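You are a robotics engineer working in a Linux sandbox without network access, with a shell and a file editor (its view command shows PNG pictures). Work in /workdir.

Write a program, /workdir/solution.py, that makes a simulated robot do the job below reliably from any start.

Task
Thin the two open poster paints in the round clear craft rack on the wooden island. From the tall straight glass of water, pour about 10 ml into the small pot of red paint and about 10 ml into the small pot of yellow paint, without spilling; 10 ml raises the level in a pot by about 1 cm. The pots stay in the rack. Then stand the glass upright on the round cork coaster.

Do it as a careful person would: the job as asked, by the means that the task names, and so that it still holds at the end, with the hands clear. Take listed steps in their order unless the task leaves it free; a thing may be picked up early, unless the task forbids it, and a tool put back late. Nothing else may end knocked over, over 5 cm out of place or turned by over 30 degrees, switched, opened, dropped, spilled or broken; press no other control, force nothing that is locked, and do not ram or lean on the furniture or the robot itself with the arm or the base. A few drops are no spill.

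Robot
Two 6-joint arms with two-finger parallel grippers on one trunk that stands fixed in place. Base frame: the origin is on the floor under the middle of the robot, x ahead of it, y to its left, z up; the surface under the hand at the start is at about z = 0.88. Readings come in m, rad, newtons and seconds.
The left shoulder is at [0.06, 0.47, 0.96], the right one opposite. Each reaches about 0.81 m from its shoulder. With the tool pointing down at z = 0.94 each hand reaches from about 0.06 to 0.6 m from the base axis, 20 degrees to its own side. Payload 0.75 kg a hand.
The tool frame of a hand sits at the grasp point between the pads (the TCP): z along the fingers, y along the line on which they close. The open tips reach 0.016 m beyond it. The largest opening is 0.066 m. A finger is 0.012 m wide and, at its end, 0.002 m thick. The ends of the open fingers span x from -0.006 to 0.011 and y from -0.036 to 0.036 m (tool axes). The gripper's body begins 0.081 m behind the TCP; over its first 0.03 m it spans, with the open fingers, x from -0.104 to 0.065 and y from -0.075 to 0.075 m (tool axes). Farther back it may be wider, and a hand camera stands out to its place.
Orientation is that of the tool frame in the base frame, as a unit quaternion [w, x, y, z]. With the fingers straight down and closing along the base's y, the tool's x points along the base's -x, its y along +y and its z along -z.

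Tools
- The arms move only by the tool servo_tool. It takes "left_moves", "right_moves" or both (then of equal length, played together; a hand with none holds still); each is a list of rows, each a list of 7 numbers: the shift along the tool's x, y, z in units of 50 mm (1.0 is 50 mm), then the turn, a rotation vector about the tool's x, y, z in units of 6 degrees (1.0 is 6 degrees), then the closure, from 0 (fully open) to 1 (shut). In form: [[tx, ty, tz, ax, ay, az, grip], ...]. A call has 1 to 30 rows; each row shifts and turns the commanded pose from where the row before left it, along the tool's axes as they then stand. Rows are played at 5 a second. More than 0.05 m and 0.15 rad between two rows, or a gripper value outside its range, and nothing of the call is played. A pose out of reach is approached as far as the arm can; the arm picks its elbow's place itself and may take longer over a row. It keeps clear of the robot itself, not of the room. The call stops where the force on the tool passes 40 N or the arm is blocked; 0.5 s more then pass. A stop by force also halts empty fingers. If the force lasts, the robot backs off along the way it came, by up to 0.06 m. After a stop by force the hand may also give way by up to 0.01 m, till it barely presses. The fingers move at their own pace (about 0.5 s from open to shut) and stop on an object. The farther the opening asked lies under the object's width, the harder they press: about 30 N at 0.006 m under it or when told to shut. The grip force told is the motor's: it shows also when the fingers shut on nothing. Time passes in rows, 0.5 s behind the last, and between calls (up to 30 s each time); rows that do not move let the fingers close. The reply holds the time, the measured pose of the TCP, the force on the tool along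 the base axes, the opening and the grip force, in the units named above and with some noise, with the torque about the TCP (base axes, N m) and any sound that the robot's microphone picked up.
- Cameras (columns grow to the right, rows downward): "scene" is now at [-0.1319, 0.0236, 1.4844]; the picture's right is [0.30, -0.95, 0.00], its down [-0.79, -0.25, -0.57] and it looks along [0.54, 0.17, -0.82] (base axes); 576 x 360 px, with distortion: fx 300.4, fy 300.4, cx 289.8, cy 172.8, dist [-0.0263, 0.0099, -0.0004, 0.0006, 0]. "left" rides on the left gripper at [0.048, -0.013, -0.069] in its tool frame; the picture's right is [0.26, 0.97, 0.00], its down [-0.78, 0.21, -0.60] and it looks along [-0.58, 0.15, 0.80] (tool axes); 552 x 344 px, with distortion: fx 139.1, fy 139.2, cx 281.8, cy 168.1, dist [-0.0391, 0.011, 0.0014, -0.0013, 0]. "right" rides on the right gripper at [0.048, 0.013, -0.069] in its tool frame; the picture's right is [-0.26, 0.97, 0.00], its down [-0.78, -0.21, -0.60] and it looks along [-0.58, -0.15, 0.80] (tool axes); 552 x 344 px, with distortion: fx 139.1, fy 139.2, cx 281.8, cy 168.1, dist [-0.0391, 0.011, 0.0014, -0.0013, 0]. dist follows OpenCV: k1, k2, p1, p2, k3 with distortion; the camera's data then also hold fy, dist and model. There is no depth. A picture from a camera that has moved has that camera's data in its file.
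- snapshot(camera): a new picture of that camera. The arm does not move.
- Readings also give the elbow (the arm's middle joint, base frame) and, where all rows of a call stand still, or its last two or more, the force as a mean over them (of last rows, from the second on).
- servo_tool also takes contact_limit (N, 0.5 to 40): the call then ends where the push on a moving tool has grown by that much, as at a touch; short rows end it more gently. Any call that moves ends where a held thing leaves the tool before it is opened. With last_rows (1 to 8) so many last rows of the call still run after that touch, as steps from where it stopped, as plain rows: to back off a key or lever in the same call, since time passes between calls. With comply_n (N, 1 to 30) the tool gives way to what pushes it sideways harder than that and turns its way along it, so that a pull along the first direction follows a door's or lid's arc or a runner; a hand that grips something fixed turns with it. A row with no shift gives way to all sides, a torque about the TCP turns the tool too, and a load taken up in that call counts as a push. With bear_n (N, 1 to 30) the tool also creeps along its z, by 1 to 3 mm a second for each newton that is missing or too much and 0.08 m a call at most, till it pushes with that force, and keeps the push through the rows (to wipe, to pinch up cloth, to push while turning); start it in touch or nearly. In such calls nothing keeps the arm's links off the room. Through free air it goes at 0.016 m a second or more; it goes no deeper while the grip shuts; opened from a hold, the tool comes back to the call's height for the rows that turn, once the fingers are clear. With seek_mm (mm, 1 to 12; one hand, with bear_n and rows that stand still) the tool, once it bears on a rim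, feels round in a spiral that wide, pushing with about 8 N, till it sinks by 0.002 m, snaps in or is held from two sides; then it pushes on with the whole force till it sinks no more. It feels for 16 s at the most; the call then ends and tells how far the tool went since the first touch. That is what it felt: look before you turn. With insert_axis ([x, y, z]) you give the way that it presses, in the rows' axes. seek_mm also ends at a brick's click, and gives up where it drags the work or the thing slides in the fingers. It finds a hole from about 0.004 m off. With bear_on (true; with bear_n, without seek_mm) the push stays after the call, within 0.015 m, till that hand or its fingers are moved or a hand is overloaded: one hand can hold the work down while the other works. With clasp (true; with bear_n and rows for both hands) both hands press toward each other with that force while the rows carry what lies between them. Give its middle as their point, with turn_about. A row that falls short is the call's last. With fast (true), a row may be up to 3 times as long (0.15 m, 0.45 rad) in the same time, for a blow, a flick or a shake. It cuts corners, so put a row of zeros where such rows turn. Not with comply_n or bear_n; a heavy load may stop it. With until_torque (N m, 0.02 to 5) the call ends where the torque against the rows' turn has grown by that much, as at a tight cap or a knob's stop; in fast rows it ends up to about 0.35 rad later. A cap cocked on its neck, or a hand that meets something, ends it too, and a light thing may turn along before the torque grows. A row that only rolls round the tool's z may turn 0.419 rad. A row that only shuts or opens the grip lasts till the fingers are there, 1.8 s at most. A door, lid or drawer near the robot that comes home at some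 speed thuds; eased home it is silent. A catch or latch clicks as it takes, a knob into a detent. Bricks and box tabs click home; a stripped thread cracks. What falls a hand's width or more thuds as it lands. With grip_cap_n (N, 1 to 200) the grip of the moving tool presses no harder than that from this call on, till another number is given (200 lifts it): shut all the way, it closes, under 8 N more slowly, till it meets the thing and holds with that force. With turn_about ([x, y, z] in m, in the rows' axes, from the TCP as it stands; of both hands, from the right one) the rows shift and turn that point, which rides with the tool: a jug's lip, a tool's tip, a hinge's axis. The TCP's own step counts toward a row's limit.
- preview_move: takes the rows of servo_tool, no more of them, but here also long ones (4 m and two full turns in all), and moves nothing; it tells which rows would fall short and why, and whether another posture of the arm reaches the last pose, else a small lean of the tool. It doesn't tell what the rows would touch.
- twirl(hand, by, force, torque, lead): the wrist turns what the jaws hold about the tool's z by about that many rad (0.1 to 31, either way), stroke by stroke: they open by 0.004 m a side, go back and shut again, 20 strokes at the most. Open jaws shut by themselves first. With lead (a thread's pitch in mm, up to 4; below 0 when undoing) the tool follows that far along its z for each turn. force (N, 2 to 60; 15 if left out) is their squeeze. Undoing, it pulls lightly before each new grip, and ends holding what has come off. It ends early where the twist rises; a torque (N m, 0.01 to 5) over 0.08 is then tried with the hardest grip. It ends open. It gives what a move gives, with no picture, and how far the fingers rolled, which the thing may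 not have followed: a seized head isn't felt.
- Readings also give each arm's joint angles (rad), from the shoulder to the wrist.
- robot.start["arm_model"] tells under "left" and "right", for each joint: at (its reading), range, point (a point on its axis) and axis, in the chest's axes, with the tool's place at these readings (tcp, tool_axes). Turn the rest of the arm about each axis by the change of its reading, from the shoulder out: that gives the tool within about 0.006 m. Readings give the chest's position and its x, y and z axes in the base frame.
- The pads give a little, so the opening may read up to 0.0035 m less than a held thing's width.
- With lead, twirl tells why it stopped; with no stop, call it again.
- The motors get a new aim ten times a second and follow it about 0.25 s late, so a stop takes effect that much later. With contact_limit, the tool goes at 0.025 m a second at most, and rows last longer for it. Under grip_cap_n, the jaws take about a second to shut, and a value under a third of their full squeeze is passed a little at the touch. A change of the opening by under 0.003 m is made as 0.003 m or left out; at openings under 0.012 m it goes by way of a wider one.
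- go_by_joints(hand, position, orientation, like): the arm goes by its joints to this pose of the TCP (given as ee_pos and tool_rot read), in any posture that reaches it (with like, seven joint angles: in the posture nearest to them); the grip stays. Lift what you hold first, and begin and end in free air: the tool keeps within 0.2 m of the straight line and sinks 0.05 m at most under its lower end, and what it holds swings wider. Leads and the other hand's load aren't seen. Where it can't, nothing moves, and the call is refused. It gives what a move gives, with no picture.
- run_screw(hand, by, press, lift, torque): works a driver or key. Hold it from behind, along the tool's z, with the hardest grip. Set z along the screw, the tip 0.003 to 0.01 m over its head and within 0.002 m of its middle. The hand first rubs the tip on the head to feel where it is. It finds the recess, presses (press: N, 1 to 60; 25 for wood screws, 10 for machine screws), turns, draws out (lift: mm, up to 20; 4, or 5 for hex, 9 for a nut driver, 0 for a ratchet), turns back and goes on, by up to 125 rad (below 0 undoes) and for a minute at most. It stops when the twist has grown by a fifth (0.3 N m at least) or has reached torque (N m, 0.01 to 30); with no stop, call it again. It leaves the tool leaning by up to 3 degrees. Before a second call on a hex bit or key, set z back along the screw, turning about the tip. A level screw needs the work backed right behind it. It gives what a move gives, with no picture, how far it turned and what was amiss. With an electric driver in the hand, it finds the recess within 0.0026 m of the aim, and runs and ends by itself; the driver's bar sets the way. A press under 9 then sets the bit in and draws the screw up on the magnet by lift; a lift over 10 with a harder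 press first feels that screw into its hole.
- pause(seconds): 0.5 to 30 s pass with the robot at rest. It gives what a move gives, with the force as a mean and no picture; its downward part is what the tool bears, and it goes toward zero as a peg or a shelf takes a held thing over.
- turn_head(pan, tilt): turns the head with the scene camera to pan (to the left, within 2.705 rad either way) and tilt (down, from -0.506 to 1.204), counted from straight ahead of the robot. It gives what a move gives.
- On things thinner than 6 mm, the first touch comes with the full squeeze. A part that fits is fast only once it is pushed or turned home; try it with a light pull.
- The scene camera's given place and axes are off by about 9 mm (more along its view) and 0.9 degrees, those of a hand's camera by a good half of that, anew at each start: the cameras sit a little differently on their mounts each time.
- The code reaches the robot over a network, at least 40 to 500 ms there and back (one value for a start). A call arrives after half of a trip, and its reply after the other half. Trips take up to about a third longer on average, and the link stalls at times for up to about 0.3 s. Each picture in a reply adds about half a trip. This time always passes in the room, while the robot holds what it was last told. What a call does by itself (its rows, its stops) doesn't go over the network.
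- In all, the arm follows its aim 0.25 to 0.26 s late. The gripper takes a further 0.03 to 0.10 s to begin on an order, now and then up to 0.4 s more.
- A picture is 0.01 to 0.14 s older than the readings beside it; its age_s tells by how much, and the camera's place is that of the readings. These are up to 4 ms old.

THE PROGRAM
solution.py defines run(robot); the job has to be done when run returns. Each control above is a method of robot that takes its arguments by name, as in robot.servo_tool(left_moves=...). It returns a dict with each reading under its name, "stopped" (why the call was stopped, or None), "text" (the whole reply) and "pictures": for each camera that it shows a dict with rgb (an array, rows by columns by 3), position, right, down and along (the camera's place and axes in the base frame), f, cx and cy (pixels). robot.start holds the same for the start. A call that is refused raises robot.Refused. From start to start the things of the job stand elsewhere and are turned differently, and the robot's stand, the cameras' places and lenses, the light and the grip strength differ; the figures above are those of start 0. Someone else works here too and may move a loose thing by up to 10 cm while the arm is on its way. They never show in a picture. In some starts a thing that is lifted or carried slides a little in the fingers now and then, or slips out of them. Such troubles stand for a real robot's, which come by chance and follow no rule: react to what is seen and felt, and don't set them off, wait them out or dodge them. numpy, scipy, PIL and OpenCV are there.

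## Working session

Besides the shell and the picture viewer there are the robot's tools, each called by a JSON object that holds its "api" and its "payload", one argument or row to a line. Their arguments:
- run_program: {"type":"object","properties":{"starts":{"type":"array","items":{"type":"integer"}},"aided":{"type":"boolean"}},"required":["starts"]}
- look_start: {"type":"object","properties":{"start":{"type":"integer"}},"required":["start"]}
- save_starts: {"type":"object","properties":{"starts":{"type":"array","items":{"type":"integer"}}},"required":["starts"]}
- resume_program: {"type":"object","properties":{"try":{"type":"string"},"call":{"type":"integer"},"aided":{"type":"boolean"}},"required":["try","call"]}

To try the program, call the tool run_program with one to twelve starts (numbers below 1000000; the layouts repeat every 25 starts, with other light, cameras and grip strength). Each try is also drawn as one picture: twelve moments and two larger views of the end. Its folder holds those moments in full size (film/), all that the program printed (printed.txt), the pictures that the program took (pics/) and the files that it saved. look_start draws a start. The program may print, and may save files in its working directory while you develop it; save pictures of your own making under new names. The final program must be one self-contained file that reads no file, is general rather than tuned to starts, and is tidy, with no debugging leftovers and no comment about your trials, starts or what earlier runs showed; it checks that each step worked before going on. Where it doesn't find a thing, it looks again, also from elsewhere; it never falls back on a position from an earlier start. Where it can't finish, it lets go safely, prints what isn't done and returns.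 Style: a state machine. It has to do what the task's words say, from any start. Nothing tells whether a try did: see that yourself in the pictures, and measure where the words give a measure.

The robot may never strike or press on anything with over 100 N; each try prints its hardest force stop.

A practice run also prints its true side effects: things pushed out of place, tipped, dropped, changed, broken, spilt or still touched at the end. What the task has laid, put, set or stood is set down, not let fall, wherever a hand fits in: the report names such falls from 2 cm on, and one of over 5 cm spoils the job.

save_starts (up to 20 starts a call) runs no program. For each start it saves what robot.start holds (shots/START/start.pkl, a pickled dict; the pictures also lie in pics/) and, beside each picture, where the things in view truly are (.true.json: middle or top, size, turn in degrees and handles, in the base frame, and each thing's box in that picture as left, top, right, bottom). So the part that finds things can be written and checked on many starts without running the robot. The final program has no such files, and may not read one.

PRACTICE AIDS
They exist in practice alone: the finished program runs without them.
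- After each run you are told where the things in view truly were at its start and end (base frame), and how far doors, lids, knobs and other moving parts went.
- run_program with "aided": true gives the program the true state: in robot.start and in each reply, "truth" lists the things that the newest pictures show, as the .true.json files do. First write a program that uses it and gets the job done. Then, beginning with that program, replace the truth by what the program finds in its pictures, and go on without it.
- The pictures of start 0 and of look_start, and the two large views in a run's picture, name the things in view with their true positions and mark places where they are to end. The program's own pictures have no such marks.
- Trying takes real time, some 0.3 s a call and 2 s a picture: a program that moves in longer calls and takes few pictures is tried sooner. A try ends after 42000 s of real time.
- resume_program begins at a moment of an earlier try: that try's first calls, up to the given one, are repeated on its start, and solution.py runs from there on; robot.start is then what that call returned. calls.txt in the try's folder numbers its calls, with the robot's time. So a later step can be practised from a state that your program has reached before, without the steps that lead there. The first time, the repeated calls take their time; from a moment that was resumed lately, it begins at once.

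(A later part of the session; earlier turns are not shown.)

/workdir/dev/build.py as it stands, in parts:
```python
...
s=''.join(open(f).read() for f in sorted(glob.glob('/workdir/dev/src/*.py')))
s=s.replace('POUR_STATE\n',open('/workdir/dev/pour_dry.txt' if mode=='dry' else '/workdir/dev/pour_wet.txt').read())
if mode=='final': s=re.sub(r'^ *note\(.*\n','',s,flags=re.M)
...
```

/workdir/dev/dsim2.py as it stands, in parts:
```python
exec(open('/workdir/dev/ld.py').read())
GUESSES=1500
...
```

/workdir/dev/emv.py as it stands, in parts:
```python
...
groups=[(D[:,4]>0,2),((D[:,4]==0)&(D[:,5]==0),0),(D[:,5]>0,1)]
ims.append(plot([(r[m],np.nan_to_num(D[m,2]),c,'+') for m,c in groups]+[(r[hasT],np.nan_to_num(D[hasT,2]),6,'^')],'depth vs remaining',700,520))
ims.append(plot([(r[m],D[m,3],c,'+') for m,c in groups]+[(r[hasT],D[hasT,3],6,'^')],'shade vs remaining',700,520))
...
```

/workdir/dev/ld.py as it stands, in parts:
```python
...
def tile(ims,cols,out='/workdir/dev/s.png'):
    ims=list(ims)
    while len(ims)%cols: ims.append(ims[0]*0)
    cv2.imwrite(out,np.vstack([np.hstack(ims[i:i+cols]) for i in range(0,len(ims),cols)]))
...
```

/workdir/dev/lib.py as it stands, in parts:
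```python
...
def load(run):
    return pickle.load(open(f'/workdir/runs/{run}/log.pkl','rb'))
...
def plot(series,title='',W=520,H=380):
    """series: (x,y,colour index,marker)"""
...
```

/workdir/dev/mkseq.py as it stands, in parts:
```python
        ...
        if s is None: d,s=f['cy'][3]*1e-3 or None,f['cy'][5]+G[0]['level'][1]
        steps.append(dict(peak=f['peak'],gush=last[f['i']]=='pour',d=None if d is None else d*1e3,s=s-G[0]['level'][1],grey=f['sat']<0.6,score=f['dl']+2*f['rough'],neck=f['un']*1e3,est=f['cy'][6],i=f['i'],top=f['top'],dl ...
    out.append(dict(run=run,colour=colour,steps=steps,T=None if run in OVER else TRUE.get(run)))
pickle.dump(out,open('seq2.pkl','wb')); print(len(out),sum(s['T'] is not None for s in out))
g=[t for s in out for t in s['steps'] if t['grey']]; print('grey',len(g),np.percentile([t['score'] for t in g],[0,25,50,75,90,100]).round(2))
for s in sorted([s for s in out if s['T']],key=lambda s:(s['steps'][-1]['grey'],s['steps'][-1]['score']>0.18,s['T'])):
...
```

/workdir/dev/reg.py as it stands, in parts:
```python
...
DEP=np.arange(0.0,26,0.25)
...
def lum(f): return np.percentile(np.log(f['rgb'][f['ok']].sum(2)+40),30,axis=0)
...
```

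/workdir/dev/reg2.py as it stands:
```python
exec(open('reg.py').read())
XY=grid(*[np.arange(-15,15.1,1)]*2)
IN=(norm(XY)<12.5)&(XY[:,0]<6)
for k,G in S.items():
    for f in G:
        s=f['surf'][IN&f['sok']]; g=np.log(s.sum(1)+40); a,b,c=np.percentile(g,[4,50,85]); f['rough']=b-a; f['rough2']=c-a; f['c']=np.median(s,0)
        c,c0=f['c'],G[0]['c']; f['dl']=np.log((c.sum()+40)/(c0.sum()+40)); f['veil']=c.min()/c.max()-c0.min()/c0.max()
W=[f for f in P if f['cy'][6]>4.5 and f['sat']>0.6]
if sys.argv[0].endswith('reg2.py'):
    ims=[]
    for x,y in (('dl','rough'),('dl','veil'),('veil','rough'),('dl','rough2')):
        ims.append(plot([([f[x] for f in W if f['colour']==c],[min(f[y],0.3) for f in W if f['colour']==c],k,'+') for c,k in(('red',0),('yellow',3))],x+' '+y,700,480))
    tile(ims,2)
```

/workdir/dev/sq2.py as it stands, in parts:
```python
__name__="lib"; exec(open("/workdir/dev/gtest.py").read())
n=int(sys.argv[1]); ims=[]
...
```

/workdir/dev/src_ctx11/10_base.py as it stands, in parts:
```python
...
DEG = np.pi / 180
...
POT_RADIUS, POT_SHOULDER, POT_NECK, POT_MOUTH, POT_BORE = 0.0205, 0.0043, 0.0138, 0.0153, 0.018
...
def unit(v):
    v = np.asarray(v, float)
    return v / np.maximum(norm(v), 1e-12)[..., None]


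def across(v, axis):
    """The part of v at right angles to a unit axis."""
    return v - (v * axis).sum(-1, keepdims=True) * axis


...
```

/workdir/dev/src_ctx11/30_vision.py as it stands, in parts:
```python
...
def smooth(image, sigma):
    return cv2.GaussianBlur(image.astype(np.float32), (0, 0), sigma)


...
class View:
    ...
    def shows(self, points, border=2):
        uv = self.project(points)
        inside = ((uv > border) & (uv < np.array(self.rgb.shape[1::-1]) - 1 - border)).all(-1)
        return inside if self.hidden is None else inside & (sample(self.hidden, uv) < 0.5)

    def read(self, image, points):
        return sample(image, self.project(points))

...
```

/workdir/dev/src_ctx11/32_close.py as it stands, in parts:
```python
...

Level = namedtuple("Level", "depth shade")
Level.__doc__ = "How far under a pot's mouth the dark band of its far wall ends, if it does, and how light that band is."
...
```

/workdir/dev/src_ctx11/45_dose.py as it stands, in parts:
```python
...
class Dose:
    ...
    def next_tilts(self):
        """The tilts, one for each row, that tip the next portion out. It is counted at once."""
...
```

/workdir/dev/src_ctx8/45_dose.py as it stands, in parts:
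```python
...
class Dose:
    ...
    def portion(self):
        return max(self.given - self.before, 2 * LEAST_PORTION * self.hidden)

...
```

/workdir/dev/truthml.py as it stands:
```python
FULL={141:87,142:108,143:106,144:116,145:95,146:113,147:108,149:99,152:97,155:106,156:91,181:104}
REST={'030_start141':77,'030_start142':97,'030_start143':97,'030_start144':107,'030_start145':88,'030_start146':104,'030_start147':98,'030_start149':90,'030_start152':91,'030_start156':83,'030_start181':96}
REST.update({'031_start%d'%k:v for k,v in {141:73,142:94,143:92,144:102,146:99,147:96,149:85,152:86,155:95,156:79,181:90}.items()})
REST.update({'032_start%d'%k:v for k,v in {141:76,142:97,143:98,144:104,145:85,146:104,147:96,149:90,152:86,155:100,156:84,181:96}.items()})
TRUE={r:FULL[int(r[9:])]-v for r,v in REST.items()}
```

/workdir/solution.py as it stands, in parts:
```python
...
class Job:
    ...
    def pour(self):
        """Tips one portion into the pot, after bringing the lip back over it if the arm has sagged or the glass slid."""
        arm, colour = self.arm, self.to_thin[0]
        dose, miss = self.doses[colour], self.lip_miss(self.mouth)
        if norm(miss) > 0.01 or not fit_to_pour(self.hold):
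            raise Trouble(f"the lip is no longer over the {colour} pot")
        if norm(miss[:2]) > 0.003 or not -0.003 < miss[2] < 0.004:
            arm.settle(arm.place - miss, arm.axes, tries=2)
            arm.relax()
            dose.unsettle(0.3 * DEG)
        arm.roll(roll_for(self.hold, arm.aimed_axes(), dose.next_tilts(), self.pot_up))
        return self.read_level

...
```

View /workdir/dev/s.png

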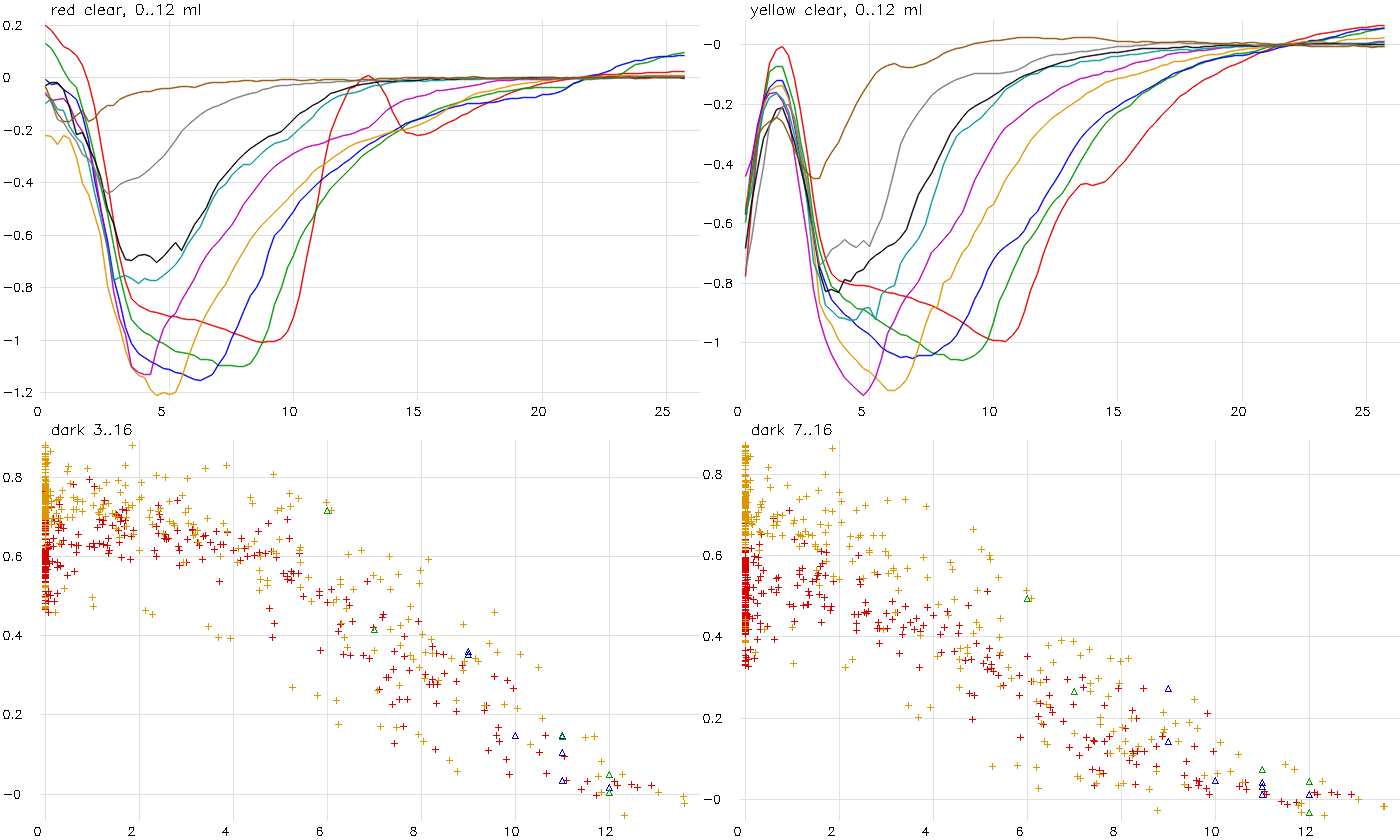

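```bash
cd /workdir/dev; for r in 031_start181 028_start141 031_start149; do echo $r; grep -n "cycle\|play\|hold" /workdir/runs/$r/say.txt | awk '/cycle/{c++} c>=3' | cut -d' ' -f3- | cut -c1-190 | head -34 | tr -s ' '; done | head -90; grep -n "def roll" -A22 src/50_arm.py; grep -n "def relax" -A14 src/50_arm.py
```

```text
031_start181
77.3 581 #151 cycle yellow 74.9 10.996 0.198 -0.094 0.04 77.217 66.157 [1.494 0.163 1.774]
80.1 689 #154 play right 9 [0.658 0.628 1.374 1.461 1.044 2.361] [ 0.624 31.545 7.159 -27.805 -11.866 -1.306] 0.06 None
80.1 696 #158 hold [ 39.567 0.389 -11.219] [ 55.922 -0.301 -12.468] 0.576
80.1 696 #160 cycle yellow 77.1 6.604 1.636 0.026 2.919 74.804 66.36 [1.138 1.146 0.981]
82.9 838 #163 play right 9 [0.656 0.628 1.374 1.461 1.045 2.365] [ -1.376 31.545 7.159 -27.805 -10.866 1.422] 0.06 None
82.9 845 #167 hold [ 39.541 0.7 -11.296] [ 55.97 0.209 -12.253] 0.572
82.9 845 #169 cycle yellow 77.14 3.201 0.68 0.548 7.499 73.527 66.594 [ 1.466 -0.006 2.375]
85.5 1018 #172 play right 8 [0.656 0.628 1.374 1.461 1.045 2.365] [ -1.376 31.545 7.159 -27.805 -10.866 1.731] 0.06 None
85.5 1027 #176 hold [ 39.478 0.496 -11.138] [ 55.966 0.09 -12.272] 0.584
85.5 1027 #178 cycle yellow 76.94 4.894 1.023 0.292 8.667 73.765 66.594 [1.577 0.062 2.16 ]
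88.2 1222 #181 play right 8 [0.658 0.628 1.374 1.463 1.045 2.358] [ 0.624 31.545 7.159 -25.805 -10.866 -5.269] 0.06 None
88.2 1229 #185 hold [ 39.46 0.58 -11.044] [ 55.935 0.16 -12.413] 0.593
88.2 1229 #187 cycle yellow 76.24 4.233 1.242 0.042 8.028 74.274 66.267 [1.135 0.951 1.877]
90.8 1416 #190 play right 8 [0.658 0.627 1.374 1.463 1.045 2.363] [ 0.624 30.545 7.159 -25.805 -10.866 0.718] 0.06 None
90.8 1423 #194 hold [ 39.482 0.821 -10.381] [ 55.859 0.19 -12.751] 0.588
90.8 1423 #196 cycle yellow 76.94 4.035 0.865 0.155 7.515 74.716 66.49 [0.924 0.396 2.705]
93.5 1575 #199 play right 9 [0.658 0.627 1.374 1.463 1.045 2.361] [ 0.624 30.545 7.159 -25.805 -10.866 -2.189] 0.06 None
93.5 1580 #203 hold [ 39.478 0.462 -11.192] [ 55.983 0.044 -12.193] 0.592
93.5 1580 #205 cycle yellow 77.64 3.9 0.81 0.36 7.963 75.162 66.381 [1.207 0.023 2.214]
96.4 1703 #208 play right 9 [0.658 0.627 1.374 1.463 1.045 2.361] [ 0.624 30.545 7.159 -25.805 -10.866 -2.189] 0.06 None
96.4 1707 #212 hold [ 39.458 0.577 -11.241] [ 56.01 0.217 -12.068] 0.597
96.4 1707 #214 cycle yellow 78.34 4.105 1.075 0.154 7.653 76.524 66.381 [0.984 0.228 2.088]
99.4 1823 #217 play right 10 [0.658 0.627 1.374 1.463 1.045 2.358] [ 0.624 30.545 7.159 -25.805 -10.866 -5.189] 0.06 None
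99.4 1828 #221 hold [ 39.472 0.465 -11.118] [ 55.98 -0.038 -12.209] 0.58
99.4 1829 #223 cycle yellow 79.04 2.367 0.761 0.673 8.432 76.371 66.218 [ 2.2 4.364 -4.977]
1882 #226 play right 3 [0.656 0.606 1.403 1.461 1.047 2.353] [ 4.404 55.243 5.056 -19.796 -20.822 -10.64 ] 0.06 None
1925 #228 play right 3 [0.653 0.606 1.395 1.454 1.058 2.365] [ 3.684 55.71 18.452 -26.787 -11.779 -14.091] 0.06 None
1949 #230 play right 1 [0.653 0.606 1.393 1.457 1.058 2.368] [ 0.184 34.087 9.952 -27.787 -7.779 -11.091] 0.06 None
2036 #232 play right 11 [0.653 0.604 1.393 1.457 1.056 2.354] [ 0.184 32.087 9.952 -27.787 -9.779 -9.634] 0.06 None
2040 #236 hold [ 39.348 0.364 -11.056] [ 55.992 0.197 -12.153] 0.594
2040 #238 cycle yellow 79.14 0.0 0.709 0.971 10.171 75.976 65.841 [-1.614 -1.693 3.429]
2101 #240 play right 4 [0.653 0.604 1.391 1.457 1.054 2.29 ] [ 0.184 32.087 7.952 -27.787 -11.779 -3.113] 0.06 None
2156 #242 play right 6 [0.653 0.567 1.349 1.41 1.065 2.381] [ 0.184 58.254 13.506 -23.91 -11.171 -9.651] 0.06 None
2199 #244 play right 10 [0.593 0.339 1.44 1.339 1.15 2.456] [ 6.161 49.211 3.262 -19.514 -11.813 -13.116] 0.06 None
028_start141
 381 #291 cycle red 74.9 11.176 0.171 0.028 0.034 77.281 65.895 [-1.415 -0.411 -0.37 ]
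 444 #294 play left 9 [0.517 0.302 1.929 1.447 1.054 2.22 ] [ -2.13 23.266 2.93 -14.392 -9.731 -8.45 ] 0.059 None
 450 #298 hold [ 41.646 -0.253 -10.401] [ 55.65 0.769 -13.611] 0.611
 450 #300 cycle red 77.1 11.082 0.249 0.031 0.068 78.597 66.237 [-1.194 -0.561 0.253]
 545 #303 play left 11 [0.517 0.3 1.927 1.442 1.056 2.225] [ -2.13 21.266 0.93 -19.392 -7.731 0.026] 0.059 None
 555 #307 hold [ 41.671 -0.205 -10.498] [ 55.629 0.789 -13.696] 0.621
 555 #309 cycle red 79.3 10.157 0.59 0.014 0.706 78.156 66.237 [-2.015 -0.022 -0.124]
 707 #312 play left 11 [0.517 0.3 1.927 1.443 1.058 2.222] [ -2.13 21.266 0.93 -18.392 -5.731 -7.985] 0.059 None
 717 #316 hold [ 41.659 -0.225 -10.425] [ 55.631 0.864 -13.683] 0.608
 718 #318 cycle red 80.544 9.992 0.766 -0.027 1.393 78.618 66.14 [-0.994 -0.109 0.866]
 876 #321 play left 12 [0.517 0.3 1.927 1.443 1.054 2.217] [ -2.13 21.266 0.93 -18.392 -9.731 -11.808] 0.059 None
 890 #325 hold [ 41.663 -0.27 -10.514] [ 55.634 0.854 -13.671] 0.634
 890 #327 cycle red 81.4 7.805 0.74 0.08 3.214 78.605 65.792 [-0.837 0.012 0.765]
1043 #330 play left 12 [0.517 0.3 1.927 1.447 1.056 2.222] [ -2.13 21.266 0.93 -14.392 -7.731 -8.404] 0.059 None
1051 #334 hold [ 41.677 -0.256 -10.451] [ 55.637 0.935 -13.657] 0.613
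1051 #336 cycle red 81.66 5.098 0.628 0.096 5.572 78.508 66.178 [-1.166 -0.091 1.213]
1187 #339 play left 12 [0.517 0.298 1.927 1.443 1.056 2.225] [ -2.13 19.266 0.93 -18.392 -7.731 -3.079] 0.059 None
1194 #343 hold [ 41.753 -0.302 -10.54 ] [ 55.66 0.902 -13.562] 0.61
1195 #345 cycle red 81.777 4.886 0.73 0.139 6.738 78.662 66.153 [-1.948 0.022 0.718]
1340 #348 play left 12 [0.517 0.298 1.929 1.443 1.056 2.231] [ -2.13 19.266 2.93 -18.392 -7.731 -0.558] 0.059 None
1349 #352 hold [ 41.657 -0.291 -10.518] [ 55.625 0.832 -13.711] 0.618
1349 #354 cycle red 81.577 4.677 0.769 0.214 7.305 78.884 66.574 [-1.994 0.13 0.996]
1515 #357 play left 12 [0.517 0.298 1.929 1.447 1.056 2.218] [ -2.13 19.266 2.93 -14.392 -7.731 -11.605] 0.059 None
1531 #361 hold [ 41.629 -0.2 -10.461] [ 55.608 0.868 -13.779] 0.618
1531 #363 cycle red 82.277 0.0 0.849 1.134 10.392 78.583 65.967 [-1.404 -0.142 1.644]
1599 #365 play left 4 [0.518 0.298 1.929 1.445 1.056 2.154] [ -1.13 19.266 2.93 -16.392 -7.731 -0.722] 0.059 None
1634 #367 play left 6 [0.517 0.241 1.902 1.391 1.073 2.25 ] [ -2.13 42.136 13.891 -12.619 -12.308 -16.973] 0.059 None
1664 #369 play left 10 [0.426 0.012 1.922 1.271 1.201 2.335] [ 1.397 36.057 6.63 -9.721 -11.083 -24.561] 0.059 None
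1682 #375 play left 9 [0.677 0.173 1.684 1.279 0.991 2.152] [ -5.136 4.585 15.131 -24.035 -0.409 -9.389] 0.059 None
1688 #377 play left 14 [0.977 0.478 1.318 1.485 0.581 1.545] [ -1.732 7.121 20.67 -14.265 -0.626 -5.725] 0.059 None
1690 #380 hold [ 41.612 0.387 -11.747] [ 55.697 1.227 -13.385] 0.573
1692 #384 hold [ 41.596 0.341 -11.884] [ 55.705 1.159 -13.358] 0.574
1700 #386 play left 16 [0.99 0.555 1.421 1.765 0.557 1.157] [ -1.643 13.036 -6.501 -16.153 -4.696 -1.521] 0.059 None
1703 #388 play left 3 [0.99 0.553 1.442 1.773 0.559 1.143] [ -1.553 62.02 0.327 -10.041 -14.765 -11.316] 0.059 None
031_start149
93.5 890 #159 cycle yellow 74.9 9.128 0.594 -0.015 0.772 73.834 65.759 [ 0.12 -2.007 1.982]
96.5 1010 #162 play left 8 [ 1.033 0.499 1.621 -1.698 0.888 0.094] [ 0.103 22.321 3.209 3.938 -5.125 0.386] 0.059 None
96.5 1023 #166 hold [ 35.619 -0.21 -14.598] [ 55.994 0.318 -12.138] 0.531
96.5 1023 #168 cycle yellow 76.126 9.515 0.904 -0.028 1.372 74.416 66.473 [ 0.448 -2.041 2.111]
99.5 1158 #171 play left 8 [ 1.031 0.497 1.621 -1.698 0.888 0.094] [-1.897 20.321 3.209 3.938 -5.125 -0.505] 0.059 None
99.5 1172 #175 hold [ 35.662 -0.114 -14.634] [ 55.962 0.424 -12.283] 0.533
99.5 1172 #177 cycle yellow 76.988 8.53 0.89 -0.003 2.078 74.771 66.563 [ 1.233 -1.246 2.051]
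1320 #180 play left 9 [ 1.031 0.497 1.621 -1.695 0.888 0.087] [-1.897 20.321 3.209 6.938 -5.125 -5.841] 0.059 None
1335 #184 hold [ 35.513 0.037 -14.509] [ 55.972 0.346 -12.24 ] 0.539
1335 #186 cycle yellow 77.458 6.833 0.727 -0.075 3.492 74.843 66.255 [ 0.59 -0.803 2.304]
1477 #189 play left 9 [ 1.031 0.497 1.621 -1.7 0.888 0.089] [-1.897 20.321 3.209 1.938 -5.125 -2.505] 0.059 None
1487 #193 hold [ 35.564 -0.043 -14.593] [ 55.974 0.291 -12.231] 0.534
1487 #195 cycle yellow 77.941 4.641 0.656 0.056 5.499 74.841 66.242 [ 1.166 -0.768 2.213]
1579 #198 play left 9 [ 1.031 0.497 1.621 -1.7 0.888 0.094] [-1.897 20.321 3.209 1.938 -5.125 0.269] 0.059 None
1588 #202 hold [ 35.599 -0.068 -14.62 ] [ 55.971 0.416 -12.243] 0.545
1588 #204 cycle yellow 78.178 4.758 0.837 0.55 7.555 74.832 66.515 [ 0.166 -1.186 3.735]
1673 #207 play left 9 [ 1.031 0.497 1.621 -1.696 0.888 0.093] [-1.897 20.321 3.209 5.938 -5.125 -0.731] 0.059 None
1682 #211 hold [ 35.682 -0.117 -14.699] [ 55.946 0.408 -12.357] 0.543
1682 #213 cycle yellow 78.378 0.0 0.796 0.819 9.946 74.749 66.557 [-2.413 -1.026 5.866]
112:    def roll(self, angles):
113-        """Turns the last joint alone through angles, one for each row, counted from its aim."""
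114-        self.play(self.aim + np.outer(angles, [0, 0, 0, 0, 0, SIDE[self.hand]]))
115-
116-    def relax(self):
117-        """Sets the aims to the middle of their bands, so that the joints do not creep."""
118-        self.play(np.r_[(self.q - self.band(self.q)[0])[:5], self.aim[5]][None])
119-
120-    def set_grip(self, closure):
121-        self.grip = closure
122-        self.play(np.tile(self.aim, (4, 1)))
123-
124-    def in_tool(self, view):
125-        return View(view.picture, self.mount.place, self.mount.axes)
126-
127-    def look(self):
128-        """A new picture of the hand's camera. The first one, with open fingers, corrects the camera's mount."""
129-        picture = self.robot.snapshot(camera=self.hand)["pictures"][self.hand]
130-        if not self.calibrated:
131-            self.mount, self.calibrated = fit_mount(View(picture, self.mount.place, self.mount.axes)), True
132-            self.fingers = finger_mask(self.mount)
133-            note("mount", self.hand, self.mount.place * 1e3)
134-        return View(picture, self.place + self.axes @ self.mount.place, self.mount.axes @ self.axes.T, self.fingers)
116:    def relax(self):
117-        """Sets the aims to the middle of their bands, so that the joints do not creep."""
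118-        self.play(np.r_[(self.q - self.band(self.q)[0])[:5], self.aim[5]][None])
119-
120-    def set_grip(self, closure):
121-        self.grip = closure
122-        self.play(np.tile(self.aim, (4, 1)))
123-
124-    def in_tool(self, view):
125-        return View(view.picture, self.mount.place, self.mount.axes)
126-
127-    def look(self):
128-        """A new picture of the hand's camera. The first one, with open fingers, corrects the camera's mount."""
129-        picture = self.robot.snapshot(camera=self.hand)["pictures"][self.hand]
130-        if not self.calibrated:
```

```bash
cd /workdir/dev; python - <<'E'
s=open('mkseq.py').read()
s=s.replace("        steps.append(dict(","        Lm=lum(f) if f['ok'].sum()>2 else lum(G[0]); surf=Lm[(DEP>=19)&(DEP<=25)].mean(); dark=surf-Lm[(DEP>=3)&(DEP<=16)].mean()\n        steps.append(dict(dark=dark,surf=surf,")
s=s.split("g=[t for s")[0]
open('mkseq.py','w').write(s)
E
python mkseq.py; cat > em2.py <<'E'
import numpy as np,pickle,sys
from scipy.optimize import minimize
SEQ=pickle.load(open('seq2.pkl','rb'))
def bell(x,w): return np.exp(-0.5*(x/w)**2)/(2.5066*w)
def sig(x): return 1/(1+np.exp(-np.clip(x,-30,30)))
P0=dict(ml=1.0,no=1.6,wo=0.4,nc=-1.4,wc=0.45,bo=-0.2,bc=0.3,floor=3.5,so=0.55,sc=0.6,sd=0.2,film=0.35,q1=0.8,qa=4.6,fm=4.6,fs=1.0,
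        kc=0.15,rc=-1.2,mc=1.05,ko=0.1,ro=2.0,kg=0.05,gam=0.7,w0=0.04,w1=0.1,wg=0.06,k=1.0)
def obs(p,a,dry,bias,dd,d,dark,clear,grey):
    r=dry-a/p['ml']; u=10.8+p['k']*(dry-10.8)-a/p['ml']+bias
    none=0.004+0.9*sig((np.where(clear,p['nc'],p['no'])-r)/np.abs(np.where(clear,p['wc'],p['wo'])))
    wet=np.minimum(a/0.3,1)
    edge=np.maximum(r-p['film']*wet*np.exp(-a/2)+np.where(clear,p['bc']*np.minimum(a/6,1),p['bo']*wet),p['floor'])
    true=bell(d-edge,np.abs(p['sd']+wet*(np.where(clear,p['sc'],p['so'])-p['sd'])))
    false=bell(d-np.maximum(p['fm'],r+2),abs(p['fs']))
    q=np.clip(np.where(clear|grey,0.02+p['q1']*sig((p['qa']-r)/0.7),0.02),0.01,0.99)
    f=np.where(np.isnan(d),none,(1-none)*((1-q)*true+q*false+0.002))
    g=0.65*(dd/0.65)**p['gam']
    e=np.where(clear,np.minimum(g*p['kc']*np.maximum(u-p['rc'],0),p['mc']*dd),g*np.where(grey,p['kg'],p['ko'])*np.maximum(r-p['ro'],0))
    w=np.abs(np.where(grey,p['wg'],p['w0'])+p['w1']*e)
    return f*(bell(dark-e,w)+0.02)
G=dict(span=3.0,ss=0.1,ex=1.7,tpm=0.125,ts=0.02,pn=0.2,gn=0.26,on=0.07,dn=0.25,bias=0.6,jump=0.04)
def kind(t): return (t['score']>0.18 or t['est']<1.5) and not t['grey']
def filt(p,seq,N,rng,useT=True,g=G):
    n=lambda w:w*rng.normal(size=N)
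    span=g['span']*np.exp(n(g['ss'])); onset=78+n(3.0)-span; tpm=g['tpm']*np.exp(n(g['ts'])); a=np.zeros(N); t0=seq['steps'][0]; dry=t0['d']+n(g['dn']); bias=n(g['bias']); H=[]; ll=0; est=[]
    for k,t in enumerate(seq['steps']):
        if k and t['gush']:
            onset=onset+n(np.where(rng.random(N)<g['jump'],1.2,g['on']))
            a=a+2.6*(np.maximum(t['peak']+n(g['pn'])-onset-tpm*a,0)/span)**g['ex']*np.exp(n(g['gn'])); a=np.minimum(a,14)
        elif k: onset=onset+n(1.5)
        w=obs(p,a,dry,bias,t0['dark'],np.nan if t['d'] is None else t['d'],t['dark'],np.array(kind(t)),np.array(t['grey'])) if k else np.ones(N)
        est.append((w@a/w.sum(),np.sqrt(max(w@a**2/w.sum()-(w@a/w.sum())**2,0))))
        if useT and seq['T'] and k==len(seq['steps'])-1: w=w*(bell(a-seq['T'],0.5)+0.002)
        ll+=np.log(w.mean()); i=np.searchsorted(np.cumsum(w)/w.sum(),(np.arange(N)+0.5)/N).clip(0,N-1)
        H=[h[i] for h in H]+[a[i]]; onset,span,tpm,a,dry,bias=onset[i],span[i],tpm[i],a[i],dry[i],bias[i]
    return ll,np.array(H),dry,bias,est,span
def collect(p,N=6000,M=12,seed=0,g=G):
    rng=np.random.default_rng(seed); rows=[]; LL=0
    for j,seq in enumerate(SEQ):
        ll,H,dry,bias,_,span=filt(p,seq,N,rng,g=g); LL+=ll; pick=rng.choice(N,M)
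        for k,t in enumerate(seq['steps']):
            if k and M: rows+=[(H[k,m],dry[m],bias[m],seq['steps'][0]['dark'],np.nan if t['d'] is None else t['d'],t['dark'],kind(t),t['grey'],j,k) for m in pick]
    return LL,np.array(rows,float)
def report(p,g=G):
    rng=np.random.default_rng(1); R=[]
    for seq in SEQ:
        if seq['T']:
            e=filt(p,seq,20000,rng,False,g)[4][-1]; R.append((seq['T'],e[0],e[1],seq['steps'][-1]['est'],seq['colour']=='red'))
    R=np.array(R); e=R[:,0]-R[:,1]; o=R[:,0]-R[:,3]
    print('new bias %.2f sd %.2f (own sd %.2f) red %.2f yellow %.2f | old bias %.2f sd %.2f'%(e.mean(),e.std(),R[:,2].mean(),e[R[:,4]>0].mean(),e[R[:,4]==0].mean(),o.mean(),o.std())); return R
def mstep(p,g,its):
    keys=list(p)
    for it in range(its):
        LL,D=collect(p,seed=it,g=g); A=(*D[:,:6].T,D[:,6]>0,D[:,7]>0)
        x0=np.array([p[k] for k in keys]); sc=np.maximum(np.abs(x0)*0.1,0.01)
        res=minimize(lambda x:-np.log(obs(dict(zip(keys,x0+x*sc)),*A)).sum()/12,np.zeros(len(keys)),method='L-BFGS-B',options=dict(maxiter=15))
        p.update(zip(keys,x0+res.x*sc))
    return LL,D
def llg(a): return collect(a[0],N=25000,M=0,g=a[1])[0]
if __name__=='__main__':
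    from multiprocessing import Pool
    p=dict(P0); g=dict(G); g.update(ss=0.35,ts=0.15); pool=Pool(2)
    for rnd in range(3):
        LL,D=mstep(p,g,7); print('LL',round(LL,1),flush=True)
        for k in ('span','ss','ex','tpm','ts','pn','gn','on','bias','dn'):
            f=1.2 if k in('span','ex','tpm') else 1.5; c=[dict(g,**{k:g[k]*f**e}) for e in(-1,-0.33,0.33,1)]
            y=pool.map(llg,[(p,x) for x in c]); co=np.polyfit([-1,-0.33,0.33,1],y,2); e=np.clip(-co[1]/2/co[0],-1,1) if co[0]<0 else np.sign(co[1]); g[k]*=f**e
        print({k:round(float(v),3) for k,v in g.items()},round(max(y),1),flush=True); report(p,g)
    print({k:round(float(v),2) for k,v in p.items()}); pickle.dump((p,g,D),open('em2.pkl','wb'))
E
OMP_NUM_THREADS=1 timeout 570 python em2.py
```

```text
104 29
LL 321.3
{'span': 2.814, 'ss': 0.326, 'ex': 1.74, 'tpm': 0.136, 'ts': 0.225, 'pn': 0.3, 'gn': 0.232, 'on': 0.105, 'dn': 0.167, 'bias': 0.744, 'jump': 0.04} 344.2
new bias 0.18 sd 1.22 (own sd 0.77) red 0.15 yellow 0.23 | old bias 0.89 sd 1.75
LL 350.2
{'span': 2.88, 'ss': 0.299, 'ex': 1.784, 'tpm': 0.159, 'ts': 0.337, 'pn': 0.357, 'gn': 0.212, 'on': 0.157, 'dn': 0.145, 'bias': 0.721, 'jump': 0.04} 359.2
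new bias 0.25 sd 1.25 (own sd 0.74) red 0.22 yellow 0.30 | old bias 0.89 sd 1.75
LL 364.3
{'span': 2.884, 'ss': 0.272, 'ex': 1.829, 'tpm': 0.15, 'ts': 0.506, 'pn': 0.314, 'gn': 0.17, 'on': 0.235, 'dn': 0.13, 'bias': 0.732, 'jump': 0.04} 363.0
new bias 0.24 sd 1.25 (own sd 0.75) red 0.20 yellow 0.30 | old bias 0.89 sd 1.75
{'ml': 1.07, 'no': 2.21, 'wo': 0.45, 'nc': -1.32, 'wc': 0.41, 'bo': -0.18, 'bc': 0.39, 'floor': 3.22, 'so': 0.39, 'sc': 0.52, 'sd': 0.1, 'film': 0.34, 'q1': 1.2, 'qa': 3.27, 'fm': 3.99, 'fs': 0.76, 'kc': 0.13, 'rc': -0.94, 'mc': 1.01, 'ko': 0.12, 'ro': 3.18, 'kg': 0.09, 'gam': 0.32, 'w0': 0.01, 'w1': 0.04, 'wg': 0.03, 'k': 0.51}
```

```bash
cd /workdir/dev; cat > emv2.py <<'E'
__name__="lib"; exec(open("/workdir/dev/gtest.py").read())
import em2 as em
p,g,D=pickle.load(open('em2.pkl','rb')); R=em.report(p,g); rng=np.random.default_rng(0)
print(np.round(np.sort(R[:,0]-R[:,1]),1))
for seq,r in zip([s for s in em.SEQ if s['T']],R):
    if abs(r[0]-r[1])>1.3:
        est=em.filt(p,seq,20000,rng,False,g)[4]
        print(seq['run'],seq['colour'],'T',r[0],'dry %.1f/%.2f'%(seq['steps'][0]['d'],seq['steps'][0]['dark']),' '.join('%.1f>%.1f/%.2f%s(%.1f)'%(t['peak'],t['d'] or 0,t['dark'],'g' if t['grey'] else 'c' if t['score']>0.18 else 'o',e[0]) for t,e in list(zip(seq['steps'],est))[3:]))
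D=D[::12]; r=D[:,1]-D[:,0]/p['ml']; ims=[]
hasT=np.array([em.SEQ[int(j)]['T'] is not None and k==len(em.SEQ[int(j)]['steps'])-1 for j,k in D[:,8:10]])
groups=[(D[:,6]>0,2),((D[:,6]==0)&(D[:,7]==0),0),(D[:,7]>0,1)]
ims.append(plot([(r[m],np.nan_to_num(D[m,4]).clip(0,13),c,'+') for m,c in groups]+[(r[hasT],np.nan_to_num(D[hasT,4]).clip(0,13),6,'^')],'depth vs remaining',700,480))
ims.append(plot([(r[m],D[m,5],c,'+') for m,c in groups]+[(r[hasT],D[hasT,5],6,'^')],'dark vs remaining',700,480))
tile(ims,2)
E
python emv2.py
```

```text
new bias 0.24 sd 1.25 (own sd 0.75) red 0.20 yellow 0.30 | old bias 0.89 sd 1.75
[-1.8 -1.6 -1.2 -1.1 -0.9 -0.9 -0.6 -0.5 -0.4 -0.4 -0.4 -0.2 -0.2 -0.2 -0.2 -0.1  0.6  0.6  0.6  0.7  0.8  0.8  0.9  1.1  1.4  1.7  2.1  2.7  3.8]
030_start145 red T 7.0 dry 9.1/0.63 77.1>7.7/0.66c(1.3) 78.0>3.0/0.01o(6.8) 77.4>0.0/-0.01o(8.8)
030_start146 red T 9.0 dry 10.0/0.61 77.1>9.4/0.42g(0.4) 78.8>5.7/0.17g(4.3) 78.7>4.9/0.05g(6.3) 78.1>4.3/0.01g(7.6)
030_start149 red T 9.0 dry 10.1/0.47 75.0>9.4/0.63c(1.8) 76.1>8.2/0.59c(2.4) 76.7>6.3/0.59c(4.3) 76.6>7.2/0.48c(4.6) 76.6>7.2/0.45c(4.4) 77.0>7.4/0.35c(6.2)
031_start149 yellow T 14.0 dry 10.3/0.50 76.1>9.5/0.50c(1.5) 77.0>8.5/0.45c(2.3) 77.5>6.8/0.39c(5.4) 77.9>4.6/0.24c(8.1) 78.2>4.9/0.08c(10.1) 78.4>0.0/0.00o(12.2)
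031_start152 yellow T 11.0 dry 11.6/0.67 77.1>11.7/0.69c(0.2) 79.3>9.1/0.66c(2.5) 79.6>7.4/0.39o(3.8) 79.6>5.4/0.24o(5.7) 80.0>4.8/0.16o(6.7) 79.8>3.7/0.06o(7.9) 80.3>4.1/0.00o(9.3)
031_start155 yellow T 11.0 dry 12.0/0.86 76.1>11.0/0.88c(1.7) 76.8>8.6/0.83c(3.7) 77.2>6.3/0.73c(6.0) 77.5>5.1/0.59c(7.6) 77.2>4.7/0.46c(8.9) 77.8>4.1/0.14c(12.7)
031_start181 yellow T 14.0 dry 10.9/0.70 77.1>6.6/0.59c(4.9) 77.1>3.1/0.37c(8.1) 76.9>4.9/0.34c(8.6) 76.2>4.2/0.32c(8.8) 76.9>4.0/0.29c(9.2) 77.6>3.9/0.34c(9.0) 78.3>4.1/0.35c(8.8) 79.0>2.4/-0.01o(9.2) 79.1>0.0/-0.01o(10.1)
```

View /workdir/dev/s.png

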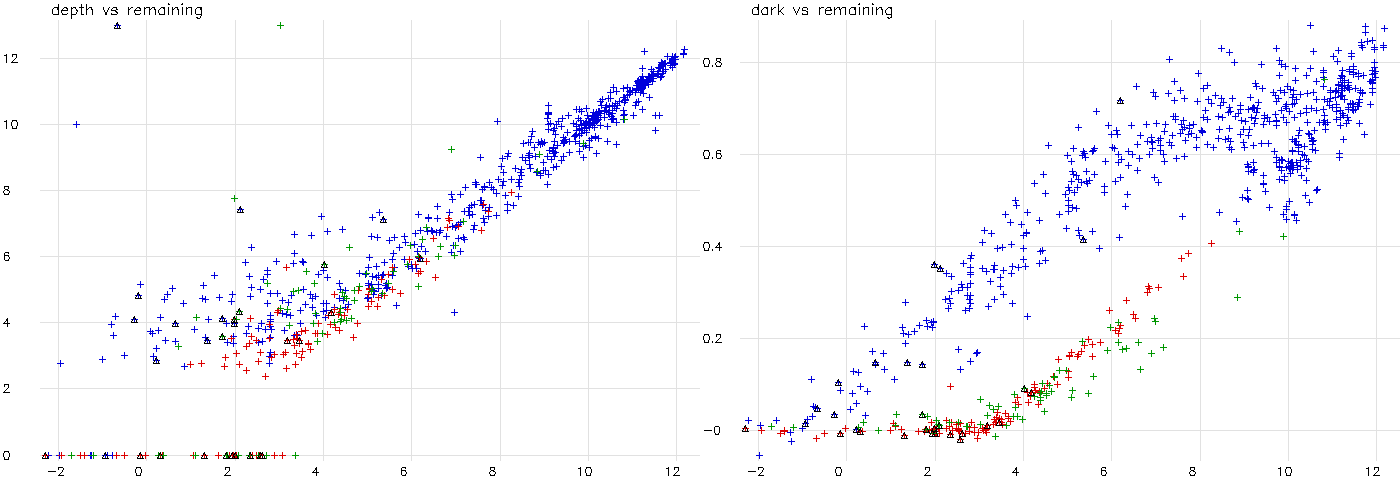

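```bash
cd /workdir/dev; cat > reg4.py <<'E'
exec(open('reg2.py').read())
for k,G in S.items():
    L0=lum(G[0]); s0=L0[(DEP>=19)&(DEP<=25)].mean()
    for f in G:
        L=lum(f) if f['ok'].sum()>2 else L0; s=L[(DEP>=19)&(DEP<=25)].mean(); f['x']=s-s0; f['y']=s-L[(DEP>=8)&(DEP<=16)].mean(); f['lab']=2 if f['sat']<0.6 else int(f['dl']+2*f['rough']>0.18)
W=[f for f in P if f['cy'][6]>4.5]
for c in (0,0.5,1,1.5,2,3):
    sc=np.array([f['x']+c*f['y'] for f in W]); lab=np.array([f['lab']==1 for f in W]); T=np.arange(0,0.4,0.01); e=[((sc>t)!=lab).sum() for t in T]; print(c,min(e),T[np.argmin(e)].round(2),len(W))
tile([plot([([max(f['x'],-0.3) for f in W if f['lab']==l],[min(f['y'],0.3) for f in W if f['lab']==l],c,'+') for l,c in((0,0),(1,2),(2,1))],'',800,480)],1)
E
python reg4.py
```

```text
0 31 0.11 402
0.5 20 0.13 402
1 19 0.13 402
1.5 18 0.13 402
2 17 0.23 402
3 18 0.14 402
```

View /workdir/dev/s.png

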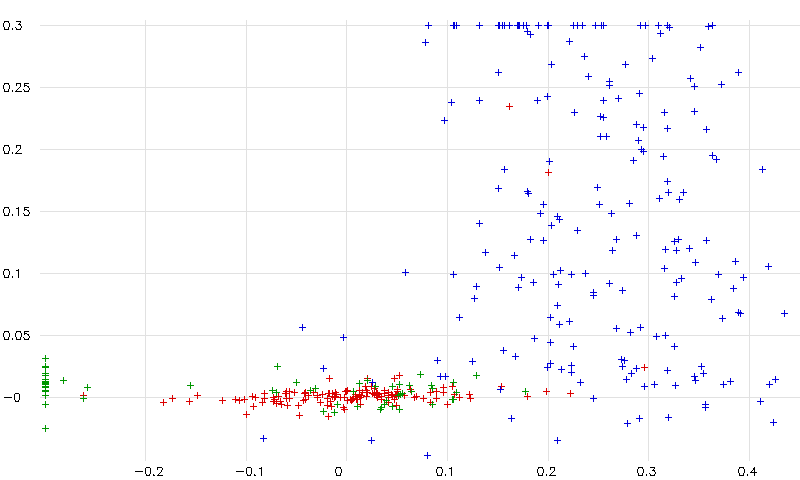

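```bash
cd /workdir/dev; cp -r src src_ctx12; cp pour_wet.txt src_ctx12/; cat sub.py; python - <<'E'
exec(open('sub.py').read())
s=open('src/32_close.py').read()
i=s.index('Level = namedtuple')
s=s[:i]+'''Level = namedtuple("Level", "depth surface shade lower_shade")
Level.__doc__ = """What shows in a pot: how far under the mouth the dark band of the far wall ends, if it does,
how light the liquid's surface is, and how much darker than that the wall and its lower part are."""


def read_wall(view, mouth, up):
    """The level in a pot, or None if its far wall is hidden."""
    sight = mouth - view.place
    ahead, angles = unit(across(sight, up)), np.linspace(-0.5, 0.5, 21)[:, None]
    under_neck = (POT_BORE - POT_MOUTH) * -(sight @ up) / (sight @ ahead + POT_MOUTH)
    depths = np.arange(under_neck - 0.0005, 0.025, 0.0001)
    wall = mouth + POT_BORE * (np.cos(angles) * ahead + np.sin(angles) * np.cross(up, ahead))
    wall = wall[:, None] - depths[:, None] * up
    wall = wall[view.shows(wall[:, [len(depths) // 5, -1]]).all(1)]
    if len(wall) < 7:
        return None
    light = np.percentile(view.read(smooth(np.log(view.rgb.sum(2) + 40.0), 0.4), wall), 30, axis=0)
    surface, on_wall = light[depths > 0.019].mean(), depths < 0.016
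    ends = depths[on_wall & (light - np.minimum.accumulate(light) > 0.12)]
    shades = [surface - light[on_wall & (depths > top)].mean() for top in (0.003, 0.008)]
    return Level(ends[0] if len(ends) else None, surface, *shades)


'''
open('src/32_close.py','w').write(s)
open('src/45_dose.py','w').write('''# ---------------------------------------------------------------- dosing, in millilitres and millimetres

DOSE, PORTION, LEAST_PORTION, OVERSHOOT = 10.0, 2.3, 1.2, 1.2
ML_PER_MM, TILT_PER_ML = 1.05, 0.14 * DEG
REST_TILT, LAST_PEAK = 66.5 * DEG, 86 * DEG
STEP_WHEN_DRY, STEP_WHEN_HIDDEN = 2.2 * DEG, 0.6 * DEG
GUESSES = 8000


def bell(x, width):
    return np.exp(-0.5 * (x / width) ** 2) / (2.5 * width)


def edge_fit(depth, room, spread, lost_at):
    """How well a reading of the dark band's end fits a liquid that stands `room` under the mouth.

    Once the pot's neck hides the liquid's edge a false one shows, and from a room of `lost_at` on none at all.
    """
    lost = np.interp(room, [lost_at - 1, lost_at + 1], [0.85, 0.005])
    if depth is None:
        return lost
    true, false = bell(1e3 * depth - room, spread), bell(1e3 * depth - np.maximum(room + 1.5, 3.9), 1.0)
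    return (1 - lost) * (true + np.interp(room, [2.5, 5.5], [0.95, 0.05]) * (false - true)) + 0.003


class Dose:
    """How much water a pot has got, and how far to tip the glass for the next portion.

    A trickle scatters in drops, so the water goes in short gushes: the glass is tipped to a peak
    and straight back. A gush grows with how far the peak lies beyond the tilt at which the glass
    begins to run. That tilt is unknown, and the pot's neck hides the last third of the rise, so
    many guesses are carried along and those that fit the pictures are kept (a particle filter).
    """

    def __init__(self, dry):
        self.dry, self.peak, self.rng = dry, 70.5 * DEG, np.random.default_rng(0)
        self.span = 2.7 * DEG * np.exp(self.noise(0.3))
        self.onset = (78 + self.noise(3.2)) * DEG - self.span
        self.shade_gone_at = 12.2 + self.noise(0.8)
        self.amounts = np.zeros(GUESSES)

    def noise(self, width):
        return width * self.rng.normal(size=GUESSES)

    def given(self):
        return self.amounts.mean()

    def enough(self):
        return self.given() > DOSE - LEAST_PORTION

    def over(self):
        return self.enough() or self.peak > LAST_PEAK

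    def portions(self, peak):
        beyond = np.maximum(peak - self.onset - TILT_PER_ML * self.amounts, 0)
        return PORTION * (beyond / self.span) ** 1.8

    def unsettle(self, angle):
        """The glass has been moved, so its tilt is known less well than before."""
        self.onset = self.onset + self.noise(angle)

    def read(self, level):
        """Keeps the guesses that fit a reading.

        Clouded water hides the wall up to the level. Clear water looks lighter than the bare paint
        did, a thin layer of it reads too high, and the wall shows through it and pales only by degrees.
        """
        amounts, dry = self.amounts, self.dry
        room = 1e3 * dry.depth - amounts / ML_PER_MM
        bent = np.interp(amounts, [0, 0.3, 5], [0, -0.35, 0.3])
        seen_through = np.clip(0.105 * (self.shade_gone_at - amounts), 0, dry.shade)
        clear = edge_fit(level.depth, room + bent, np.where(amounts < 0.1, 0.3, 0.6), -1.0)
        clear = clear * (bell(level.shade - seen_through, 0.04 + 0.1 * seen_through) + 0.05)
        clouded = edge_fit(level.depth, room - 0.2, 0.5, 1.9) * (bell(level.shade - 0.075 * np.maximum(room - 3, 0), 0.04) + 0.05)
        clearness = np.interp(level.surface - dry.surface + 3 * level.lower_shade, [0.08, 0.24], [0.01, 0.99])
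        fit = clouded + clearness * (clear - clouded)
        kept = self.rng.choice(GUESSES, GUESSES, p=fit / fit.sum())
        self.span, self.onset, self.shade_gone_at, self.amounts = (
            guesses[kept] for guesses in (self.span, self.onset, self.shade_gone_at, amounts))

    def next_peak(self):
        """The greatest tilt that is expected to give no more than the next portion, and is unlikely to give much more."""
        missing = DOSE - self.given()
        wanted = missing / np.ceil(missing / PORTION)
        peak = self.peak + np.interp(self.given(), [0.5, 6], [STEP_WHEN_DRY, STEP_WHEN_HIDDEN])
        while self.portions(peak).mean() > wanted or np.percentile(self.portions(peak), 90) > wanted + OVERSHOOT:
            peak -= 0.1 * DEG
        return max(peak, REST_TILT + DEG)

    def tip(self, peak):
        """Counts the gush of a peak, and returns the tilts that make it, one for each row."""
        self.peak = peak
        self.unsettle(np.where(self.rng.random(GUESSES) < 0.04, 1.2, 0.2) * DEG)
        self.amounts = self.amounts + self.portions(peak + self.noise(0.3 * DEG)) * np.exp(self.noise(0.2))
        return np.r_[np.arange(peak, REST_TILT, -2.1 * DEG)[::-1], np.arange(peak, REST_TILT, -6 * DEG), REST_TILT]


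''')
s=open('pour_wet.txt').read().replace("dose.next_tilts()","dose.tip(dose.next_peak())"); open('pour_wet.txt','w').write(s)
E
python build.py wet; cat ld.py; cat > mkseq3.py <<'E'
__name__="lib"; exec(open("/workdir/dev/gtest.py").read()); exec(open('truthml.py').read())
OVER={'031_start%d'%k for k in (141,142,143,144,145,146)}
out=[]
for d in sorted(glob.glob('/workdir/runs/0*/say.txt')):
    run=d.split('/')[-2]
    if run[:3]<'026' or 'cycle' not in open(d).read(): continue
    L=load(run); last={}; prev=cur=None
    for i,e in enumerate(L,1):
        if e[0]=='note' and e[1][0]=='STATE': prev,cur=cur,e[1][1]
        last[i]=prev
    G=[f for f in wet(run) if f['kind']=='gauge' and f['cy']]
    for c in('red','yellow'):
        st=[dict(peak=f['cy'][2],gush=last[f['i']]=='pour',level=(lambda l:l and tuple(l))(read_wall(f['v'],f['m'],f['ax'])),est=f['cy'][6]) for f in G if f['cy'][1]==c]
        if st: out.append(dict(run=run,colour=c,steps=st,T=None if run in OVER else TRUE.get(run)))
pickle.dump(out,open('seq3.pkl','wb')); print(len(out),'hidden',sum(t['level'] is None for s in out for t in s['steps']))
E
cat > rep3.py <<'E'
exec(open('/workdir/dev/ld.py').read())
SEQ=pickle.load(open('seq3.pkl','rb'))
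def replay(seq):
    st=seq['steps']; D=Dose(Level(*st[0]['level'])); est=[]
    for k,t in enumerate(st):
        if k and t['gush']: D.tip(t['peak']*DEG)
        elif k: D.unsettle(1.5*DEG)
        if t['level']: D.read(Level(*t['level']))
        est.append(D.given())
    return est,D
if sys.argv[0].endswith('rep3.py'):
    R=[]
    for seq in SEQ:
        if seq['T']:
            est,D=replay(seq); R.append((seq['T'],est[-1],D.amounts.std(),seq['colour']=='red'))
            if abs(seq['T']-est[-1])>1.3: print(seq['run'],seq['colour'],seq['T'],np.round(est[3:],1))
    R=np.array(R); e=R[:,0]-R[:,1]; k=R[:,0]<14
    print(len(R),'bias %.2f sd %.2f own %.2f red %.2f yellow %.2f; without overflows %.2f %.2f'%(e.mean(),e.std(),R[:,2].mean(),e[R[:,3]>0].mean(),e[R[:,3]==0].mean(),e[k].mean(),e[k].std()))
E
python mkseq3.py; python rep3.py
```

```text
def sub(f,a,b,n=1):
    f='/workdir/dev/src/'+f if not f.startswith('/') else f
    s=open(f).read(); assert s.count(a)>=1,(f,a); assert n==0 or s.count(a)==n,(f,a,s.count(a)); open(f,'w').write(s.replace(a,b))
def cut(f,start,end,new):
    f='/workdir/dev/src/'+f if not f.startswith('/') else f
    s=open(f).read(); i=s.index(start); j=s.index(end,i+1) if end else len(s); open(f,'w').write(s[:i]+new+s[j:])
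B,K,V,C,P,A,J='10_base.py','20_kin.py','30_vision.py','32_close.py','40_plan.py','50_arm.py','60_job.py'
1775 lines
import sys,time,pickle,json,glob; sys.path.insert(0,'/workdir/dev')
for _f in sorted(glob.glob('/workdir/dev/src/[1-5]*.py')): exec(open(_f).read())
from layouts import layout
np.set_printoptions(precision=1,suppress=True,linewidth=200)
def loadpic(f):
    d=json.load(open(f.replace('.png','.json'))); d['rgb']=cv2.imread(f)[...,::-1].copy(); return d
def draw(view,sets,scale=2):
    im=cv2.resize(view.rgb[...,::-1],None,fx=scale,fy=scale,interpolation=cv2.INTER_CUBIC)
    for X,c in sets:
        for u in view.project(np.atleast_2d(X)): cv2.circle(im,tuple(((u+0.5)*scale).astype(int)),1,c,-1)
    return im
def tile(ims,cols,out='/workdir/dev/s.png'):
    ims=list(ims)
    while len(ims)%cols: ims.append(ims[0]*0)
    cv2.imwrite(out,np.vstack([np.hstack(ims[i:i+cols]) for i in range(0,len(ims),cols)]))
def note(*a): pass
104 hidden 0
030_start145 red 7 [1.1 6.5 8.5]
030_start146 red 9 [0.3 4.4 6.7 7.6]
030_start149 red 9 [1.4 2.3 4.2 5.  5.  4.5]
031_start149 yellow 14 [1.4 2.2 3.8 5.3 6.6 9.2]
031_start152 yellow 11 [0.1 2.2 4.9 6.  7.  8.2 9.6]
031_start181 yellow 14 [ 4.   8.5  9.4  9.4  9.7  9.7  9.5 10.1 11.4]
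032_start144 yellow 12 [4.  7.6 9.3]
29 bias 0.42 sd 1.55 own 1.01 red 0.13 yellow 0.82; without overflows 0.17 1.27
```

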